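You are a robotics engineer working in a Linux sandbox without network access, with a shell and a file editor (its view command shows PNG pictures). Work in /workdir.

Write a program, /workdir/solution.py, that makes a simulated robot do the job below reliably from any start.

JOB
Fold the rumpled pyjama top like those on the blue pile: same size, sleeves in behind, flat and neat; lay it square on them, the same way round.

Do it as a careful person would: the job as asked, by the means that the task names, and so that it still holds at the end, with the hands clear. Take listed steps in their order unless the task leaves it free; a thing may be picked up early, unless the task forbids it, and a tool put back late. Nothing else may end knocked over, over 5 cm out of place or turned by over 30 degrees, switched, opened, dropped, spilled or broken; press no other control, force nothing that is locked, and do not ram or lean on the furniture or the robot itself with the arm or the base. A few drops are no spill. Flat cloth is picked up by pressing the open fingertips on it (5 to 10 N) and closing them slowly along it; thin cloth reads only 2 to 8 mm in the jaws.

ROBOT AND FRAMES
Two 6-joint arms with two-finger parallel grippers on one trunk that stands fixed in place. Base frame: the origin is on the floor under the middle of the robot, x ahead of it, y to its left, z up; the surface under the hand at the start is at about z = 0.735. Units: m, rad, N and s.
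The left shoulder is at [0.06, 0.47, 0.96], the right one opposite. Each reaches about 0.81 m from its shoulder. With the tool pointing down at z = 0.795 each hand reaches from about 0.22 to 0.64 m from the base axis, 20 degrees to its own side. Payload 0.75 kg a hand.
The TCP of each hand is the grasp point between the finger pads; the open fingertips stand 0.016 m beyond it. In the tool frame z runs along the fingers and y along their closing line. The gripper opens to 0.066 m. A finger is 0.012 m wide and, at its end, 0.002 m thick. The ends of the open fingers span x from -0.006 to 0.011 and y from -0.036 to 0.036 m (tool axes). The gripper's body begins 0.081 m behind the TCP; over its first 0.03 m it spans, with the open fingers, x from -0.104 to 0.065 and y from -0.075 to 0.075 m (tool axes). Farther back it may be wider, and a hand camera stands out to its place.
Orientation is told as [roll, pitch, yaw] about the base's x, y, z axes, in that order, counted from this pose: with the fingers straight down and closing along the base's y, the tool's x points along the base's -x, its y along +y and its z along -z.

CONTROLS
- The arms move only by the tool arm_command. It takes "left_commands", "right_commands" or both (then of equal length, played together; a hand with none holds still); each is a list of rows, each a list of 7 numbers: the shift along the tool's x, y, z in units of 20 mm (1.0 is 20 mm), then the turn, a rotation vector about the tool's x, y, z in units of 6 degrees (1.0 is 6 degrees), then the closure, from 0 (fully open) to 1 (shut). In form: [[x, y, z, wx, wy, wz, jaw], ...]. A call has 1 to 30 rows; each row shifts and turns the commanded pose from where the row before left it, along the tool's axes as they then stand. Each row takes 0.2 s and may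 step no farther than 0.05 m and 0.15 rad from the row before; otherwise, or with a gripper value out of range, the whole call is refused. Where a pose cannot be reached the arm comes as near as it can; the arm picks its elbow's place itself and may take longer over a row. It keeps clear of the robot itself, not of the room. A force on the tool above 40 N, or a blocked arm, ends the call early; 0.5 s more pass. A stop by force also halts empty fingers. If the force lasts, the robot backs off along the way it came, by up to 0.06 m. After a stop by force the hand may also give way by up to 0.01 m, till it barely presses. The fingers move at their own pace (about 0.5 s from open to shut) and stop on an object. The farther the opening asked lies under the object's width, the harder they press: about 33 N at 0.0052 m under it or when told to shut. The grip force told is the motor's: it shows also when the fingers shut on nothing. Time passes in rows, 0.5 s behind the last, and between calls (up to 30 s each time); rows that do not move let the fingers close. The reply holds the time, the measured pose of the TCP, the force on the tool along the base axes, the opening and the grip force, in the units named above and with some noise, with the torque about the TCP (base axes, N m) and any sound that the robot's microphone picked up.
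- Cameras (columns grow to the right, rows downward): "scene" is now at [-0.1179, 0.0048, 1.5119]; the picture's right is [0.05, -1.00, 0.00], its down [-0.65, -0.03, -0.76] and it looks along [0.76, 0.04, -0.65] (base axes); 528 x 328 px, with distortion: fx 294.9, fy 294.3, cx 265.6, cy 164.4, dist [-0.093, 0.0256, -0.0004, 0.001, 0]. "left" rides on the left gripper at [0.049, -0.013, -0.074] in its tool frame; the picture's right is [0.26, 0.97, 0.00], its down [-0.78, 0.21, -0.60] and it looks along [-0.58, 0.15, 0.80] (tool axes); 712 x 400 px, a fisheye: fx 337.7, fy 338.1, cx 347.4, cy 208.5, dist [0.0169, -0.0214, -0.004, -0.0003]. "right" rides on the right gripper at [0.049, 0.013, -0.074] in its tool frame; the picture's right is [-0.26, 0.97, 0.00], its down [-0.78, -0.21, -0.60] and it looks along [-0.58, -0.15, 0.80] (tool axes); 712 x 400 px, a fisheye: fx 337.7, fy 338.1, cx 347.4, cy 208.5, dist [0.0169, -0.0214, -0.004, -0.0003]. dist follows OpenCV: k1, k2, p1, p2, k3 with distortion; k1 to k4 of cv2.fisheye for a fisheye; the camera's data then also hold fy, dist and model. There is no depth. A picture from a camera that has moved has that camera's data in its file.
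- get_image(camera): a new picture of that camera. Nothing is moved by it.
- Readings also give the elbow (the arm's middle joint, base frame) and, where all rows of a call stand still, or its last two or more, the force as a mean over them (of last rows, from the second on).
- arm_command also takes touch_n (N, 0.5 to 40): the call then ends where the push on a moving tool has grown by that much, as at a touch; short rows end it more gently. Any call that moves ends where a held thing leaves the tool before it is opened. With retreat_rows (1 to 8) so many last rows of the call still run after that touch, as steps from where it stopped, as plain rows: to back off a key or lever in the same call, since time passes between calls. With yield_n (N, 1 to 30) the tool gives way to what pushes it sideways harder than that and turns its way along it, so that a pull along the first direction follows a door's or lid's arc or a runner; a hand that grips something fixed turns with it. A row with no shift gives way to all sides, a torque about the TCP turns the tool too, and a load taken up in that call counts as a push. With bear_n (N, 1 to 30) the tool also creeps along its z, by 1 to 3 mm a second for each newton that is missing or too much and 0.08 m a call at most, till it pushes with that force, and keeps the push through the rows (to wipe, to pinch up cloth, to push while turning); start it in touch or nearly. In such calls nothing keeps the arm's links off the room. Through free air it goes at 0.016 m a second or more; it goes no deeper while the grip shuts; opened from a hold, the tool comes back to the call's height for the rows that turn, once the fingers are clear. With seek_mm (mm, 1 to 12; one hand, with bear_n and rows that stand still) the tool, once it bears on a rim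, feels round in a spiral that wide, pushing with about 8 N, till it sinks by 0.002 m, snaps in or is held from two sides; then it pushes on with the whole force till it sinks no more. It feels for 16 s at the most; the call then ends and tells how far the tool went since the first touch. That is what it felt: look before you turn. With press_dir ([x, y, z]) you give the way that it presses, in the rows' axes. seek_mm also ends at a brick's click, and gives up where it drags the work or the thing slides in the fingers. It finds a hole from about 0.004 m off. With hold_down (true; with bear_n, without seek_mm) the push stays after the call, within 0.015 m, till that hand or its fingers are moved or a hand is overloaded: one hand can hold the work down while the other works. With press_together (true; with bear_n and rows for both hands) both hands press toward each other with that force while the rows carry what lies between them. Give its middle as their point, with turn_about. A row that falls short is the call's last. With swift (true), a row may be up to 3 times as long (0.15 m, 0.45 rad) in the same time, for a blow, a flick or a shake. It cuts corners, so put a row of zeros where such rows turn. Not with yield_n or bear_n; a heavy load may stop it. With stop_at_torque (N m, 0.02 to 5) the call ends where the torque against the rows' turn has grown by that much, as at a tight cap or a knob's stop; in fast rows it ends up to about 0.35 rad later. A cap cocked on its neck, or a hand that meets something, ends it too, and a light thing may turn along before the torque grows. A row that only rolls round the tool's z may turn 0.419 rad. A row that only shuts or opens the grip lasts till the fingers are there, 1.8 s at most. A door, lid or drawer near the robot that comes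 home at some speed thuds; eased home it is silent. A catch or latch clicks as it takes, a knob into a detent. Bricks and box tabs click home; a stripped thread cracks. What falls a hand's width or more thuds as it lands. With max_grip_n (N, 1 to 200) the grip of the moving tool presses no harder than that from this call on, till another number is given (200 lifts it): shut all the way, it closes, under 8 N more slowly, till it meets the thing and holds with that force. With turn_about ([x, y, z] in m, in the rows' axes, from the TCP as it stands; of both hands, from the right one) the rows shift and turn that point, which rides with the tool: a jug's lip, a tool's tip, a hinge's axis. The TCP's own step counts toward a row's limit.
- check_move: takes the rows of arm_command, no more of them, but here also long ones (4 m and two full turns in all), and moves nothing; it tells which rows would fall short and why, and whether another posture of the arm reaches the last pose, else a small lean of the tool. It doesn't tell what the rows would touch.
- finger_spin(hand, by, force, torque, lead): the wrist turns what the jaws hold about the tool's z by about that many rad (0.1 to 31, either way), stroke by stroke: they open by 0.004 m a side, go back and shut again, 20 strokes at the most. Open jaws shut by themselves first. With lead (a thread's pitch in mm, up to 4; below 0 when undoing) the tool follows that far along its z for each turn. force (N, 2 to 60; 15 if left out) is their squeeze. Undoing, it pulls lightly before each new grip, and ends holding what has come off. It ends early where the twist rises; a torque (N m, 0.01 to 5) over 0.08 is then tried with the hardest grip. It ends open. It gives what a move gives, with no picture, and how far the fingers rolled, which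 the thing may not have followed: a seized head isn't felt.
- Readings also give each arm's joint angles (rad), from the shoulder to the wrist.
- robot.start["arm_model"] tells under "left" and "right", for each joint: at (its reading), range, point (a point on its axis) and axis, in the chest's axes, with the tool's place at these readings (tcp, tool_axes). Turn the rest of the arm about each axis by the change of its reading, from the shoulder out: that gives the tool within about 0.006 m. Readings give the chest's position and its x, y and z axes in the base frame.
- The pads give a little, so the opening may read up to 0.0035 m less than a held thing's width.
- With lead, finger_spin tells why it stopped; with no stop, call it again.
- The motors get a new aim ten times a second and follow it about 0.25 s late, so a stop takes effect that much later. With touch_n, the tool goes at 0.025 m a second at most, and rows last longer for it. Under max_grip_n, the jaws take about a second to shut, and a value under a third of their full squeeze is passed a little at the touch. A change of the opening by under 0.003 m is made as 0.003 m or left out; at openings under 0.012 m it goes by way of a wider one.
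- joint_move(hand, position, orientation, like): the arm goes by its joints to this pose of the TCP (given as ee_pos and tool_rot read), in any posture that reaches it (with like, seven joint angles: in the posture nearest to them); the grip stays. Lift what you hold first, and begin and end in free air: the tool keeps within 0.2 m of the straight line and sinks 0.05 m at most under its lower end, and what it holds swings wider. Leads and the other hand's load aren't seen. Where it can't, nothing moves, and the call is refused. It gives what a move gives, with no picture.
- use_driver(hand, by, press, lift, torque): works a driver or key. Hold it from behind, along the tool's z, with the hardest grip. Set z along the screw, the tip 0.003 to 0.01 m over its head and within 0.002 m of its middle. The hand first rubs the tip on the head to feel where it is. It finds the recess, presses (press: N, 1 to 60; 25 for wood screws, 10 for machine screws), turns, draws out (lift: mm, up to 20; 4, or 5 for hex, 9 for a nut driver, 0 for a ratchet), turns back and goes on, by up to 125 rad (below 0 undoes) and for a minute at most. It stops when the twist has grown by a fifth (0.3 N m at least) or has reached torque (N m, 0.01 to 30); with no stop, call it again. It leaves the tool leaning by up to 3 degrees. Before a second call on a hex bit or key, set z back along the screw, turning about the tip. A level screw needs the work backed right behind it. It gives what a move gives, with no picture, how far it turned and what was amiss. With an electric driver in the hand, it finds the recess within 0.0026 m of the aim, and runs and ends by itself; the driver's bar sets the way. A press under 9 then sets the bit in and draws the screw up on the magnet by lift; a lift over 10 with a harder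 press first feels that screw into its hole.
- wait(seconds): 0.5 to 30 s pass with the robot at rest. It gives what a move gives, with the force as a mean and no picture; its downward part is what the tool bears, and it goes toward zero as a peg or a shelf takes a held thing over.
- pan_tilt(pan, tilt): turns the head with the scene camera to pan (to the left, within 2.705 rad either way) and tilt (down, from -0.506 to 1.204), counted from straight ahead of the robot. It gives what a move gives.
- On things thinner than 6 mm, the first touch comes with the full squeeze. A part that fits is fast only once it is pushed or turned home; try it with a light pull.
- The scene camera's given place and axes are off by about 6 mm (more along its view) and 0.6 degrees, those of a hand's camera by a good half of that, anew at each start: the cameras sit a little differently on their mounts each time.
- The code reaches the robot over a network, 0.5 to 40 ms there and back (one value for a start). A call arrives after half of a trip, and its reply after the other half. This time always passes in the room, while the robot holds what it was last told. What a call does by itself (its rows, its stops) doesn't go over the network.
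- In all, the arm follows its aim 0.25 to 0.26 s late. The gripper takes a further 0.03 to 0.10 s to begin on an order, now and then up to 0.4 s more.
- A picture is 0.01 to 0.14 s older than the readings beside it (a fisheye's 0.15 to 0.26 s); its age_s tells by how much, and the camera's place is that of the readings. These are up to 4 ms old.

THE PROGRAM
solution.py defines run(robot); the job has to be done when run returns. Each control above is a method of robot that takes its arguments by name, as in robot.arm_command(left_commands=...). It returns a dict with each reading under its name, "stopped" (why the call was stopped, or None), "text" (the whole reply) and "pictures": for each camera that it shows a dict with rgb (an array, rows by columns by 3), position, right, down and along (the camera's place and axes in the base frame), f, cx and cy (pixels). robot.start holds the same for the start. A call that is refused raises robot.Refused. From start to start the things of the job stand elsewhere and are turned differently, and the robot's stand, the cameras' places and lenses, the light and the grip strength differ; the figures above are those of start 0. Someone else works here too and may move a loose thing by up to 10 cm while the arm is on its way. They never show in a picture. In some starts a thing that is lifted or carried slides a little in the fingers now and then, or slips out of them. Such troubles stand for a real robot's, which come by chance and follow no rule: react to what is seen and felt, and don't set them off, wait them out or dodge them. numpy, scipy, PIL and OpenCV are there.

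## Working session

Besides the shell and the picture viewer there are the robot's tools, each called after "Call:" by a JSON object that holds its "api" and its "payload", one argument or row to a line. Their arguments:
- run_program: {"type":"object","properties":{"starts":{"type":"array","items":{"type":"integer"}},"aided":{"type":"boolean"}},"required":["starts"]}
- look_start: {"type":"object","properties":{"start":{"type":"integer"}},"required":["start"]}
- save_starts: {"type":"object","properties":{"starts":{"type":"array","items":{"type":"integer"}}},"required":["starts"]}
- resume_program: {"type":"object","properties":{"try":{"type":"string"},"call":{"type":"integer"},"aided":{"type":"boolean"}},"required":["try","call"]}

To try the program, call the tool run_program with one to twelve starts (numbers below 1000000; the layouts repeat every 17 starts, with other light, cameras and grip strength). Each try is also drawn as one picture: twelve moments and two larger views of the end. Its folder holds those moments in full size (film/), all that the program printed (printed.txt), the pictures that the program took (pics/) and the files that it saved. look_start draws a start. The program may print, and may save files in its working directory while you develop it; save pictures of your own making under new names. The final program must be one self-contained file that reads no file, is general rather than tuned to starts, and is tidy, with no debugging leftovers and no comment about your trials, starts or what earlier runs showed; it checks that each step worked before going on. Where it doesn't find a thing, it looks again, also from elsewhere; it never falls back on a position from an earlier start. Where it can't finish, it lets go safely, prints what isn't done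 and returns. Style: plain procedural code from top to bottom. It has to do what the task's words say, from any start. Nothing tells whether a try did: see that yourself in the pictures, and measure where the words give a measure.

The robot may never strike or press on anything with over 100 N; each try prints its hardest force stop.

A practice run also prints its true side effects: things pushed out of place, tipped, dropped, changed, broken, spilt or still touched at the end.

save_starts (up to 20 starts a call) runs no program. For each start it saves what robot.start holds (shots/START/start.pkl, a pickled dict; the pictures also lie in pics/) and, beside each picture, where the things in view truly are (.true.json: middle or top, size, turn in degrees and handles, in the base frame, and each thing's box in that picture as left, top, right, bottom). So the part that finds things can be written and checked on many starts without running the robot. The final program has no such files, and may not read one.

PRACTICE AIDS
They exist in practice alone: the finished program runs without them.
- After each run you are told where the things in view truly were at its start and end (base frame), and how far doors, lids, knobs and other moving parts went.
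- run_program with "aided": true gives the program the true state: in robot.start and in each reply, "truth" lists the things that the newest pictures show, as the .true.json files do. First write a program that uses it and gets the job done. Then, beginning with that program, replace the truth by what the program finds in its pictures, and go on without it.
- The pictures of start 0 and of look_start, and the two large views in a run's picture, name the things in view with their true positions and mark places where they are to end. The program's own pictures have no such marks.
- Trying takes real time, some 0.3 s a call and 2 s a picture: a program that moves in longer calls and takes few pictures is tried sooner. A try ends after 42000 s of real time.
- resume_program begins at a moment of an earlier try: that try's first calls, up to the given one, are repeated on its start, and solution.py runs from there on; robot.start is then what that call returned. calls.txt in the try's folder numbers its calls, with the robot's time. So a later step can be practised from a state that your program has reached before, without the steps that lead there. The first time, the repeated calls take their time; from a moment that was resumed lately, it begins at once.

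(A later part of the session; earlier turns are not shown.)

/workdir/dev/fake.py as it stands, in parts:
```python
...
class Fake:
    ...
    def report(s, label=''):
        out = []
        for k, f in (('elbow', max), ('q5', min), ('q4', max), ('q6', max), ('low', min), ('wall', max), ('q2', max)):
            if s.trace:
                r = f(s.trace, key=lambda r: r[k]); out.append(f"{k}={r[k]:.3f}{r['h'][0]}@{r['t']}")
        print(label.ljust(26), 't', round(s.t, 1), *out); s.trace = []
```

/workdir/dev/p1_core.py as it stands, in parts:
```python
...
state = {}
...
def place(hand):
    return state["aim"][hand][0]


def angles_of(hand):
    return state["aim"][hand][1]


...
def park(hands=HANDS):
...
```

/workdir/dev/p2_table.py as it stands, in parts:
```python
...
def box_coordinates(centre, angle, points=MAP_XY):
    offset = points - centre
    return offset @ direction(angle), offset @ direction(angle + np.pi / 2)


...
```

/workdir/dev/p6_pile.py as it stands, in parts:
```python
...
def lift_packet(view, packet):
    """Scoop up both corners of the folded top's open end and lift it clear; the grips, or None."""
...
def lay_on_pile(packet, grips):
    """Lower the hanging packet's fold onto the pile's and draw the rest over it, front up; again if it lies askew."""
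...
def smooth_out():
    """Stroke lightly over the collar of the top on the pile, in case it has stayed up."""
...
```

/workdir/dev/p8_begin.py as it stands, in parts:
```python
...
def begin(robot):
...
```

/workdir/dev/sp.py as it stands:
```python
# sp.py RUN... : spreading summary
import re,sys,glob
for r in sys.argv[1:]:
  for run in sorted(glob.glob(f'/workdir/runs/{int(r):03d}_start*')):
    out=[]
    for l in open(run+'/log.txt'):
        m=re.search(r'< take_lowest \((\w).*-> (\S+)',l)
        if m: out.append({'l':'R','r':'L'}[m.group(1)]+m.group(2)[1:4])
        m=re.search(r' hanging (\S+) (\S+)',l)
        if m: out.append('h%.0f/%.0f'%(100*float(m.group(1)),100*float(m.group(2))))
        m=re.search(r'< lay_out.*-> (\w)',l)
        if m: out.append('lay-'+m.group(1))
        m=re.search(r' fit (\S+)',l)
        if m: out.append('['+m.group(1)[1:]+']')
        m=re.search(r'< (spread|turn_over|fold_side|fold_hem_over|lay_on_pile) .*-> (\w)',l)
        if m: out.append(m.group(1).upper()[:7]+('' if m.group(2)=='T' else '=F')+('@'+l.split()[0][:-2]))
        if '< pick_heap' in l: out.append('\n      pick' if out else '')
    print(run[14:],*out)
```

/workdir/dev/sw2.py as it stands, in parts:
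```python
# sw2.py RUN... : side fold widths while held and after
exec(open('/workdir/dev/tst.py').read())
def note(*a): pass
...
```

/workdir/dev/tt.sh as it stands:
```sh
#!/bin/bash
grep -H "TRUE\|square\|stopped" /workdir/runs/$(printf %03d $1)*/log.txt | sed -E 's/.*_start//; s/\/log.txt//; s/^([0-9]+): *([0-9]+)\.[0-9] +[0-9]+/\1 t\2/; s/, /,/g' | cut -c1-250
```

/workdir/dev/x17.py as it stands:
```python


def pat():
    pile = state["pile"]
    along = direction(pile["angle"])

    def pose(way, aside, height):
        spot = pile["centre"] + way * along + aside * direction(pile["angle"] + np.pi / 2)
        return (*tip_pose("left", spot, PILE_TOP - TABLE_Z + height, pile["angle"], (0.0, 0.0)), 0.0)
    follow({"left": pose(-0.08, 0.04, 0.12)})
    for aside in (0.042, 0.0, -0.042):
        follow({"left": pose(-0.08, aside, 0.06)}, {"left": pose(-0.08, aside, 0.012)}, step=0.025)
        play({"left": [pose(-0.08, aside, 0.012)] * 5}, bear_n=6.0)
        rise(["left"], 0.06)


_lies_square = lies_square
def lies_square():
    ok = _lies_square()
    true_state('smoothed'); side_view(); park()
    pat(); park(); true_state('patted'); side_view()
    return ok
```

```bash
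cd /workdir/dev; sed -n '/^def pinch/,/^def wipe_off/p' p4_pinch.py; cat > sim7.py <<'E'
exec(open('/workdir/dev/tst.py').read()); from fake import Fake
def note(*a): pass
def note_view(*a): pass
def true_state(*a): pass
def inspect(): pass
exec(open('x17.py').read())
def outline_of(*a): return np.zeros((4,7))
def still_there(*a): return True
def find_again(*a): return np.zeros(2)
def add_sighting(*a): pass
def holding(*a): return True
for edge in (0.25,0.30):
  for pa in (-0.15,0.15):
    R=Fake(); begin(R); state.update(edge=edge,lane=(-0.27,0.26),bare=np.zeros((4,7)),pile=dict(centre=np.array([max(edge+0.128,0.39),0.11]),angle=pa)); park(); R.trace=[]
    packet=dict(centre=np.array([edge+0.18,-0.135]),angle=np.pi+0.05,size=np.array([0.232,0.178]))
    a,b=box_coordinates(packet['centre'],packet['angle']); v=dict(mask=(abs(a)<0.116)&(abs(b)<0.089),z=0.743,pic={})
    g=lift_packet(v,packet); R.report('lift'); g['left']['inner']=g['left']['inner']+g['left']['inward']
    print(lay_on_pile(packet,g),place('left'),place('right'),angles_of('right')); R.report('lay'); smooth_out(); R.report('smooth'); pat(); R.report('pat')
E
python3 sim7.py
```

```text
def pinch(grips, view, wanted=TWO_LAYERS, needed=0.0006):
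    """Pinch the cloth, again where less than wanted is caught; let go and rise if it is still less than needed."""
    if None not in grips.values() and hover(grips, view):
        set_down(grips, view["z"])
        for some in [{hand: grip} for hand, grip in grips.items()] if scooping(grips) else [grips]:
            press_and_close(some, view["z"])
        for hand, grip in grips.items():
            for _ in range(1 + scooping(grips)):
                if holding(hand, wanted):
                    break
                follow({hand: (place(hand) + 0.003 * UP, angles_of(hand), min(state["jaw"][hand], closure(0.015)))})
                if "inward" in grip:
                    grip.update(spot=grip["spot"] + grip["inward"], inner=grip["inner"] + grip["inward"])
                set_down({hand: grip}, view["z"])
                press_and_close({hand: grip}, view["z"])
        if all(holding(hand, needed) for hand in grips):
            for hand, grip in grips.items():
                grip["spot"] = (measured(hand)[0] + measured(hand)[1] @ FINGERTIP)[:2]
            return True
    let_go(grips)
    return False


def wipe_off(ways, length):
lift                       t 17.3 elbow=0.529l@2.5 q5=0.253r@11.0 q4=0.536r@11.0 q6=2.865l@7.7 low=0.043l@7.7 wall=0.545l@2.5 q2=2.158r@2.5
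True [0.512 0.164 0.907] [ 0.494 -0.002  0.909] [ 0.34   0.089 -2.681]
lay                        t 28.3 elbow=0.455l@17.3 q5=0.846l@21.1 q4=0.228l@21.1 q6=2.877r@17.3 low=0.125l@21.1 wall=0.343l@17.3 q2=1.503l@17.3
smooth                     t 44.5 elbow=0.502r@28.3 q5=0.872r@28.3 q4=0.159l@32.0 q6=2.442r@28.3 low=0.152l@36.6 wall=0.314l@32.0 q2=2.204r@28.3
pat                        t 57.9 elbow=0.379l@44.5 q5=0.850l@46.0 q4=0.060l@44.5 q6=0.852l@56.8 low=0.149l@46.0 wall=0.247l@44.5 q2=1.172l@44.5
lift                       t 17.3 elbow=0.529l@2.5 q5=0.253r@11.0 q4=0.536r@11.0 q6=2.865l@7.7 low=0.043l@7.7 wall=0.545l@2.5 q2=2.158r@2.5
True [0.491 0.198 0.907] [0.523 0.03  0.909] [ 0.584  0.26  -2.403]
lay                        t 28.1 elbow=0.444l@17.3 q5=0.729l@20.9 q4=0.392r@24.9 q6=2.697l@17.3 low=0.094r@24.9 wall=0.356l@27.0 q2=1.467l@17.3
smooth                     t 44.1 elbow=0.500r@28.1 q5=0.740r@28.1 q4=0.394r@28.1 q6=2.207l@31.8 low=0.151l@36.2 wall=0.344l@31.8 q2=2.194r@28.1
pat                        t 57.5 elbow=0.368l@44.1 q5=0.870l@45.6 q4=0.084l@44.1 q6=1.158l@56.4 low=0.149l@45.6 wall=0.233l@44.1 q2=1.140l@44.1
lift                       t 17.3 elbow=0.522l@2.5 q5=0.249r@11.2 q4=0.408l@7.9 q6=2.881l@7.9 low=0.027l@7.9 wall=0.546l@2.5 q2=2.147l@2.5
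True [0.55  0.164 0.907] [ 0.532 -0.004  0.908] [ 0.466  0.155 -2.65 ]
lay                        t 28.3 elbow=0.438l@17.3 q5=0.840l@17.3 q4=0.218r@21.1 q6=2.857r@21.1 low=0.106r@21.1 wall=0.343l@17.3 q2=1.418l@17.3
smooth                     t 44.7 elbow=0.499r@28.3 q5=0.813r@28.3 q4=0.216r@28.3 q6=2.342r@28.3 low=0.143l@41.7 wall=0.314l@32.2 q2=2.194r@28.3
pat                        t 58.1 elbow=0.370l@44.7 q5=0.901l@46.2 q4=0.116l@44.7 q6=0.787l@57.0 low=0.149l@46.2 wall=0.247l@44.7 q2=1.095l@44.7
lift                       t 17.3 elbow=0.522l@2.5 q5=0.249r@11.2 q4=0.408l@7.9 q6=2.881l@7.9 low=0.027l@7.9 wall=0.546l@2.5 q2=2.147l@2.5
True [0.529 0.198 0.907] [0.561 0.028 0.908] [ 0.772  0.394 -2.413]
lay                        t 28.1 elbow=0.429l@17.3 q5=0.768r@24.9 q4=0.742r@24.9 q6=2.573l@17.3 low=0.050r@24.9 wall=0.355l@27.0 q2=1.394l@17.3
smooth                     t 44.1 elbow=0.494r@28.1 q5=0.625r@28.1 q4=0.733r@28.1 q6=2.167l@31.8 low=0.147l@41.1 wall=0.343l@31.8 q2=2.205r@28.1
pat                        t 57.5 elbow=0.359l@44.1 q5=0.919l@45.6 q4=0.120l@44.1 q6=1.095l@56.4 low=0.149l@45.6 wall=0.233l@44.1 q2=1.068l@44.1
```

```bash
cd /workdir/dev; tail -5 ../solution.py | head -2
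```

```text
    except Exception:
        import traceback
```

Call:
{"api": "run_program", "payload": {
  "starts": [120,122,124,126,128,134],
  "aided": true
}}

```text
start 120: the program ran to its end; ended at 311 s after 193 calls; force stops 1, the hardest at 41 N; side effects: none; picture: runs/048_start120/film.png
truly, at the start (base frame, m): rumpled pyjama top middle [0.464, 0.088, 0.757], its own corners (two of the hem, then the upper outer ends) [[0.418, 0.057, 0.738], [0.467, 0.095, 0.737], [0.507, 0.032, 0.736], [0.402, 0.195, 0.737]], the middle of its top edge [0.504, 0.13, 0.737], 22% lying open; folded pyjama top middle [0.54, 0.405, 0.766], turned -94.0 degrees; folded pyjama top middle [0.55, 0.404, 0.745], turned -97.0 degrees; slatted drainer middle [0.32, -0.355, 0.744], turned 0.0 degrees
truly, at the end (base frame, m): rumpled pyjama top middle [0.506, 0.411, 0.782], its own corners (two of the hem, then the upper outer ends) [[0.598, 0.437, 0.785], [0.585, 0.35, 0.784], [0.532, 0.432, 0.782], [0.542, 0.364, 0.794]], the middle of its top edge [0.621, 0.387, 0.778], 27% lying open; pink soap middle [0.32, -0.47, 0.747], turned 0.0 degrees; soap dish middle [0.32, -0.595, 0.75], turned 0.0 degrees; slatted drainer middle [0.32, -0.355, 0.744], turned 0.0 degrees; soap lid middle [0.32, -0.72, 0.759], turned 0.0 degrees; folded pyjama top middle [0.563, 0.398, 0.766], turned -100.0 degrees; folded pyjama top middle [0.572, 0.396, 0.745], turned -103.0 degrees
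Not done: the top does not lie neatly folded on the pile.

start 122: the program ran to its end; ended at 328 s after 214 calls; force stops 0; side effects: none; picture: runs/048_start122/film.png
truly, at the start (base frame, m): rumpled pyjama top middle [0.435, 0.043, 0.757], its own corners (two of the hem, then the upper outer ends) [[0.379, 0.04, 0.738], [0.441, 0.047, 0.737], [0.442, -0.027, 0.736], [0.436, 0.166, 0.737]], the middle of its top edge [0.49, 0.059, 0.737], 22% lying open; folded pyjama top middle [0.432, 0.344, 0.766], turned -86.0 degrees; folded pyjama top middle [0.444, 0.351, 0.745], turned -88.0 degrees; slatted drainer middle [0.32, -0.355, 0.744], turned 0.0 degrees
truly, at the end (base frame, m): rumpled pyjama top middle [0.41, 0.34, 0.789], its own corners (two of the hem, then the upper outer ends) [[0.475, 0.389, 0.785], [0.512, 0.305, 0.787], [0.389, 0.389, 0.79], [0.458, 0.295, 0.799]], the middle of its top edge [0.524, 0.346, 0.782], 27% lying open; pink soap middle [0.32, -0.47, 0.747], turned 0.0 degrees; soap dish middle [0.32, -0.595, 0.75], turned 0.0 degrees; slatted drainer middle [0.32, -0.355, 0.744], turned 0.0 degrees; folded pyjama top middle [0.432, 0.341, 0.766], turned -76.0 degrees; soap lid middle [0.32, -0.72, 0.759], turned 0.0 degrees; folded pyjama top middle [0.442, 0.354, 0.745], turned -79.0 degrees

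start 124: the program ran to its end; ended at 306 s after 193 calls; force stops 1, the hardest at 40 N; side effects: none; picture: runs/048_start124/film.png
truly, at the start (base frame, m): rumpled pyjama top middle [0.477, 0.055, 0.757], its own corners (two of the hem, then the upper outer ends) [[0.44, 0.014, 0.738], [0.478, 0.062, 0.737], [0.531, 0.012, 0.736], [0.39, 0.143, 0.737]], the middle of its top edge [0.505, 0.106, 0.737], 22% lying open; folded pyjama top middle [0.475, 0.272, 0.766], turned -67.0 degrees; folded pyjama top middle [0.482, 0.28, 0.745], turned -70.0 degrees; slatted drainer middle [0.32, -0.355, 0.744], turned 0.0 degrees; pink soap middle [0.32, -0.47, 0.747], turned 0.0 degrees
truly, at the end (base frame, m): rumpled pyjama top middle [0.458, 0.252, 0.789], its own corners (two of the hem, then the upper outer ends) [[0.519, 0.315, 0.783], [0.557, 0.256, 0.786], [0.462, 0.289, 0.782], [0.471, 0.23, 0.79]], the middle of its top edge [0.554, 0.298, 0.783], 27% lying open; pink soap middle [0.32, -0.47, 0.747], turned 0.0 degrees; soap dish middle [0.32, -0.595, 0.75], turned 0.0 degrees; slatted drainer middle [0.32, -0.355, 0.744], turned 0.0 degrees; soap lid middle [0.32, -0.72, 0.759], turned 0.0 degrees; folded pyjama top middle [0.474, 0.261, 0.766], turned -63.0 degrees; folded pyjama top middle [0.481, 0.265, 0.745], turned -66.0 degrees

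start 126: the program ran to its end; ended at 343 s after 206 calls; force stops 0; side effects: none; picture: runs/048_start126/film.png
truly, at the start (base frame, m): rumpled pyjama top middle [0.516, 0.121, 0.757], its own corners (two of the hem, then the upper outer ends) [[0.462, 0.107, 0.738], [0.521, 0.126, 0.737], [0.537, 0.054, 0.736], [0.494, 0.242, 0.737]], the middle of its top edge [0.567, 0.147, 0.737], 22% lying open; slatted drainer middle [0.37, -0.305, 0.744], turned 0.0 degrees; folded pyjama top middle [0.552, 0.409, 0.766], turned -83.0 degrees; folded pyjama top middle [0.563, 0.418, 0.745], turned -86.0 degrees; pink soap middle [0.37, -0.42, 0.747], turned 0.0 degrees
truly, at the end (base frame, m): rumpled pyjama top middle [0.563, 0.428, 0.791], its own corners (two of the hem, then the upper outer ends) [[0.593, 0.391, 0.782], [0.621, 0.409, 0.797], [0.615, 0.449, 0.777], [0.611, 0.384, 0.798]], the middle of its top edge [0.666, 0.435, 0.76], 22% lying open; soap dish middle [0.37, -0.545, 0.75], turned 0.0 degrees; pink soap middle [0.37, -0.42, 0.747], turned 0.0 degrees; soap lid middle [0.37, -0.67, 0.759], turned 0.0 degrees; slatted drainer middle [0.37, -0.305, 0.744], turned 0.0 degrees; folded pyjama top middle [0.543, 0.386, 0.766], turned -92.0 degrees; folded pyjama top middle [0.552, 0.386, 0.745], turned -95.0 degrees
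Not done: the top does not lie neatly folded on the pile.

start 128: the program ran to its end; ended at 485 s after 291 calls; force stops 0; side effects: none; picture: runs/048_start128/film.png
truly, at the start (base frame, m): rumpled pyjama top middle [0.492, -0.029, 0.757], its own corners (two of the hem, then the upper outer ends) [[0.437, -0.039, 0.738], [0.498, -0.025, 0.737], [0.509, -0.097, 0.736], [0.478, 0.093, 0.737]], the middle of its top edge [0.545, -0.006, 0.737], 22% lying open; slatted drainer middle [0.32, -0.355, 0.744], turned 0.0 degrees; pink soap middle [0.32, -0.47, 0.747], turned 0.0 degrees; folded pyjama top middle [0.515, 0.432, 0.766], turned -103.0 degrees
truly, at the end (base frame, m): rumpled pyjama top middle [0.454, -0.141, 0.749], its own corners (two of the hem, then the upper outer ends) [[0.417, -0.094, 0.768], [0.38, -0.182, 0.759], [0.427, -0.106, 0.758], [0.43, -0.204, 0.747]], the middle of its top edge [0.349, -0.172, 0.737], 26% lying open; pink soap middle [0.32, -0.47, 0.747], turned 0.0 degrees; soap dish middle [0.32, -0.595, 0.75], turned 0.0 degrees; slatted drainer middle [0.32, -0.355, 0.744], turned 0.0 degrees; soap lid middle [0.32, -0.72, 0.759], turned 0.0 degrees; folded pyjama top middle [0.529, 0.447, 0.766], turned -109.0 degrees; folded pyjama top middle [0.538, 0.45, 0.745], turned -112.0 degrees
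Not done: the top does not lie neatly folded on the pile.

start 134: the program ran to its end; ended at 304 s after 195 calls; force stops 0; side effects: none; picture: runs/048_start134/film.png
truly, at the start (base frame, m): rumpled pyjama top middle [0.449, -0.022, 0.757], its own corners (two of the hem, then the upper outer ends) [[0.395, -0.034, 0.738], [0.455, -0.018, 0.737], [0.468, -0.09, 0.736], [0.431, 0.099, 0.737]], the middle of its top edge [0.502, 0.002, 0.737], 22% lying open; slatted drainer middle [0.32, -0.355, 0.744], turned 0.0 degrees; folded pyjama top middle [0.577, 0.291, 0.766], turned -109.0 degrees; pink soap middle [0.32, -0.47, 0.747], turned 0.0 degrees; folded pyjama top middle [0.586, 0.293, 0.745], turned -112.0 degrees
truly, at the end (base frame, m): rumpled pyjama top middle [0.55, 0.276, 0.792], its own corners (two of the hem, then the upper outer ends) [[0.59, 0.297, 0.786], [0.628, 0.241, 0.785], [0.565, 0.323, 0.788], [0.593, 0.219, 0.793]], the middle of its top edge [0.662, 0.256, 0.778], 24% lying open; pink soap middle [0.32, -0.47, 0.747], turned 0.0 degrees; soap dish middle [0.32, -0.595, 0.75], turned 0.0 degrees; slatted drainer middle [0.32, -0.355, 0.744], turned 0.0 degrees; soap lid middle [0.32, -0.72, 0.759], turned 0.0 degrees
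```

```bash
cd /workdir/dev; python3 sp.py 48; python3 hm.py 48; ./tt.sh 48 | grep -v "TRUE laid"; python3 fv.py 48 120 122 124 126 134
```

```text
048_start120  R.25 L.40 h32/22 h32/23 lay-r [.44] SPREAD@77 [.79] TURN_OV@102 [.98] FOLD_SI@124 [.95] FOLD_HE@149 LAY_ON_@238
048_start122  R.26 L.41 h24/10 R.42 h23/1 L.42 h26/10 lay-r [.46] SPREAD@125 [.63] TURN_OV@150 [.90] FOLD_SI@172 [.99] FOLD_HE@196 LAY_ON_@254
048_start124  R.25 L.43 h31/20 h32/22 lay-r [.42] SPREAD@89 [.67] TURN_OV@113 [.95] FOLD_SI@135 [.89] FOLD_HE@159 LAY_ON_@234
048_start126  R.24 L.46 h33/22 h34/23 lay-r [.51] SPREAD@79 [.80] TURN_OV@102 [.97] TURN_OV@126 [.99] TURN_OV@149 [.97] FOLD_SI@171 [.76] FOLD_HE@197 LAY_ON_@269
048_start128  R.21 L.44 h34/24 h35/24 lay-r [.22] [.22] SPREAD=F@79 L.39 h33/32 h33/32 lay-l h39/31 lay-r [.38] SPREAD@165 [.60] TURN_OV@189 [.90] TURN_OV@215 [.93] TURN_OV@239 [.88] FOLD_SI@261 [.95] FOLD_HE@286
048_start134  R.24 L.43 h29/22 h31/24 lay-r [.53] SPREAD@84 [.57] TURN_OV@108 [.98] FOLD_SI@129 [.97] FOLD_HE@158 LAY_ON_@232
048_start120  lack   17 L 234 W 185 nape  -2 hem-nape  50  49 l6.5 r4.5 r4.5 r16.8 
        pile: fold-nape 198 hem-nape 33 30 fold -138
048_start122  lack   -1 L 230 W 182 nape  -5 hem-nape  73  33 l7.5 r6.6 
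        pile: fold-nape 200 hem-nape 38 20 fold -110
048_start124  lack    3 L 229 W 183 nape  -1 hem-nape  33  34 l7.2 r8.8 
        pile: fold-nape 196 hem-nape 23 16 fold -110
048_start126  lack    7 L 240 W 186 nape  13 hem-nape  48  71 l7.8 r6.0 
        pile: fold-nape 199 hem-nape 85 55 fold -81
048_start128  lack   15 L 235 W 179 nape   4 hem-nape  66  46 l4.4 r5.8 l4.4 l4.4 None
048_start128  lack   15 L 228 W 187 nape   2 hem-nape  63  50 l2.4 r8.8 l3.1 l3.7 None
048_start128  lack   15 L 230 W 187 nape   4 hem-nape  80  50 l2.0 r9.2 l2.7 l4.1 None
048_start128  lack   15 L 225 W 186 nape   6 hem-nape  70  43 l1.7 r9.5 l3.1 l3.1 None
        pile: fold-nape -2 hem-nape -81 -28 fold -77
048_start134  lack   18 L 237 W 170 nape   0 hem-nape  65  43 l4.8 r8.3 l5.1 
        pile: fold-nape 193 hem-nape 70 18 fold -114
120 t205   #123 14  r[ 0.376 -0.2    0.753] e[-13.   1.   3.] F[-1. -3.  2.] w16.8 q4=-0.4 !! stopped in row 12 (right hand): the force on the tool passed its limit at 41 N (the readings are from after the stop); the commanded pose is now the measure
120 t238 TRUE wiped centre [-57,-1,7] top 35 corners [[-146,-78,-10],[-142,98,-21],[48,-95,6],[49,93,11]] neck [60,-11,2] hem [28,36,7] [31,-45,6] 0.26
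120 t258 square [-0.035  0.005] 0.0 [[0,1,4,2,2,2,4],[0,8,9,8,9,10,10],[26,25,24,24,21,20,21],[4,3,1,0,0,1,-3]]
120 t263 TRUE smoothed centre [-57,-1,7] top 35 corners [[-146,-78,-10],[-142,98,-21],[48,-95,6],[49,93,11]] neck [60,-11,2] hem [28,36,7] [31,-45,6] 0.26
120 t289 TRUE patted centre [-58,-1,6] top 33 corners [[-138,98,-29],[-137,-87,3],[47,-93,7],[47,96,9]] neck [60,-8,1] hem [27,37,8] [30,-45,7] 0.26
120 t310 TRUE end centre [-58,3,5] top 30 corners [[-139,-83,-4],[-137,100,-32],[44,104,5],[49,-86,11]] neck [59,-1,1] hem [28,44,8] [30,-43,7] 0.27
122 t254 TRUE wiped centre [-21,3,14] top 53 corners [[-125,-76,16],[-92,103,6],[67,-102,4],[97,73,19]] neck [80,-17,30] hem [52,30,12] [70,-55,15] 0.26
122 t274 square [-0.013  0.008] 0.0 [[4,-5,-4,0,14,14,16],[-7,-3,6,12,12,10,12],[-3,-1,-3,-2,1,1,2],[1,0,2,2,3,4,-5]]
122 t280 TRUE smoothed centre [-21,3,14] top 42 corners [[-125,-76,15],[-92,103,6],[67,-102,5],[97,73,16]] neck [91,-22,7] hem [52,30,12] [70,-55,13] 0.27
122 t306 TRUE patted centre [-21,3,12] top 40 corners [[-125,-76,13],[-95,103,5],[67,-101,6],[94,75,18]] neck [90,-20,7] hem [52,30,12] [70,-56,12] 0.27
122 t327 TRUE end centre [-22,4,12] top 41 corners [[-125,-75,15],[-95,105,5],[66,-102,4],[93,80,19]] neck [90,-17,5] hem [53,36,8] [69,-54,10] 0.27
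124 t182   #115 22  l[0.472 0.403 0.786] e[ 85. 310. -19.] F[-4.  1.  2.] w66.0 q4=0.0 !! stopped in row 5 (left hand): the force on the tool passed its limit at 40 N (the readings are from after the stop); the commanded pose is now the measured one
124 t234 TRUE wiped centre [-17,-1,15] top 53 corners [[-118,-88,15],[-98,88,8],[76,-88,3],[76,88,26]] neck [86,-5,14] hem [65,25,6] [72,-41,15] 0.25
124 t254 square [-0.007  0.009] 0.0 [[7,-2,-8,-5,-7,-4,5],[10,13,14,14,14,13,11],[-3,-4,-4,-5,-6,-5,-4],[5,6,6,4,1,0,-2]]
124 t259 TRUE smoothed centre [-17,-1,14] top 39 corners [[-117,-88,15],[-98,88,10],[76,89,25],[77,-89,3]] neck [88,-6,6] hem [65,25,6] [72,-41,13] 0.26
124 t286 TRUE patted centre [-18,-1,13] top 37 corners [[-118,-87,9],[-100,88,7],[71,91,26],[77,-91,3]] neck [87,-6,7] hem [64,26,6] [71,-42,12] 0.27
124 t306 TRUE end centre [-18,-1,12] top 35 corners [[-117,-87,12],[-101,88,7],[71,93,27],[76,-93,4]] neck [88,-3,6] hem [65,28,6] [72,-42,9] 0.27
126 t269 TRUE wiped centre [7,7,17] top 44 corners [[-80,84,8],[-77,-73,20],[106,-77,16],[108,98,4]] neck [118,13,-3] hem [34,-29,2] [66,-11,16] 0.24
126 t290 square [0.033 0.025] 0.0 [[38,38,34,20,16,16,20],[14,14,12,10,10,8,2],[-2,-2,-2,-2,-4,-2,-4],[0,-2,0,0,-2,-2,-4]]
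126 t295 TRUE smoothed centre [8,6,17] top 41 corners [[-79,84,11],[-77,-74,20],[109,-81,14],[109,99,3]] neck [120,15,-6] hem [34,-29,2] [66,-11,16] 0.25
126 t321 TRUE patted centre [6,6,16] top 39 corners [[-80,-71,19],[-79,84,10],[107,-82,15],[107,100,4]] neck [119,15,-5] hem [34,-29,2] [65,-12,16] 0.25
126 t342 TRUE end centre [19,43,14] top 43 corners [[-68,118,-6],[-59,-35,26],[124,-37,21],[128,102,-27]] neck [121,53,-17] hem [50,7,5] [77,26,20] 0.22
128 t484 TRUE end centre [121,-580,-28] top 6 corners [[4,-575,-40],[53,-694,-11],[186,-465,-38],[214,-637,-25]] neck [31,-644,-40] hem [70,-548,-9] [64,-643,-18] 0.26
134 t232 TRUE wiped centre [-29,-16,18] top 61 corners [[-117,-88,14],[-107,56,2],[66,-88,4],[73,74,12]] neck [40,-9,36] hem [12,17,8] [62,-27,19] 0.22
134 t251 square [-0.003 -0.009] 0.0 [[13,1,-10,-9,-4,-8,-12],[-9,-3,-3,-3,-3,-3,-3],[-1,-3,-1,-1,0,1,-1],[9,11,10,9,4,1,-3]]
134 t256 TRUE smoothed centre [-28,-16,17] top 44 corners [[-117,-88,14],[-107,56,2],[74,77,2],[102,-55,26]] neck [81,-14,1] hem [12,17,8] [63,-27,16] 0.23
134 t282 TRUE patted centre [-31,-16,16] top 38 corners [[-118,-87,8],[-109,57,2],[64,84,1],[99,-49,25]] neck [79,-8,1] hem [9,17,8] [61,-24,15] 0.24
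134 t303 TRUE end centre [174,165,15] top 43 corners [[71,126,25],[124,259,5],[280,85,5],[307,215,9]] neck [283,133,1] hem [216,181,9] [248,122,8] 0.24
(2000, 1362, 3)
```

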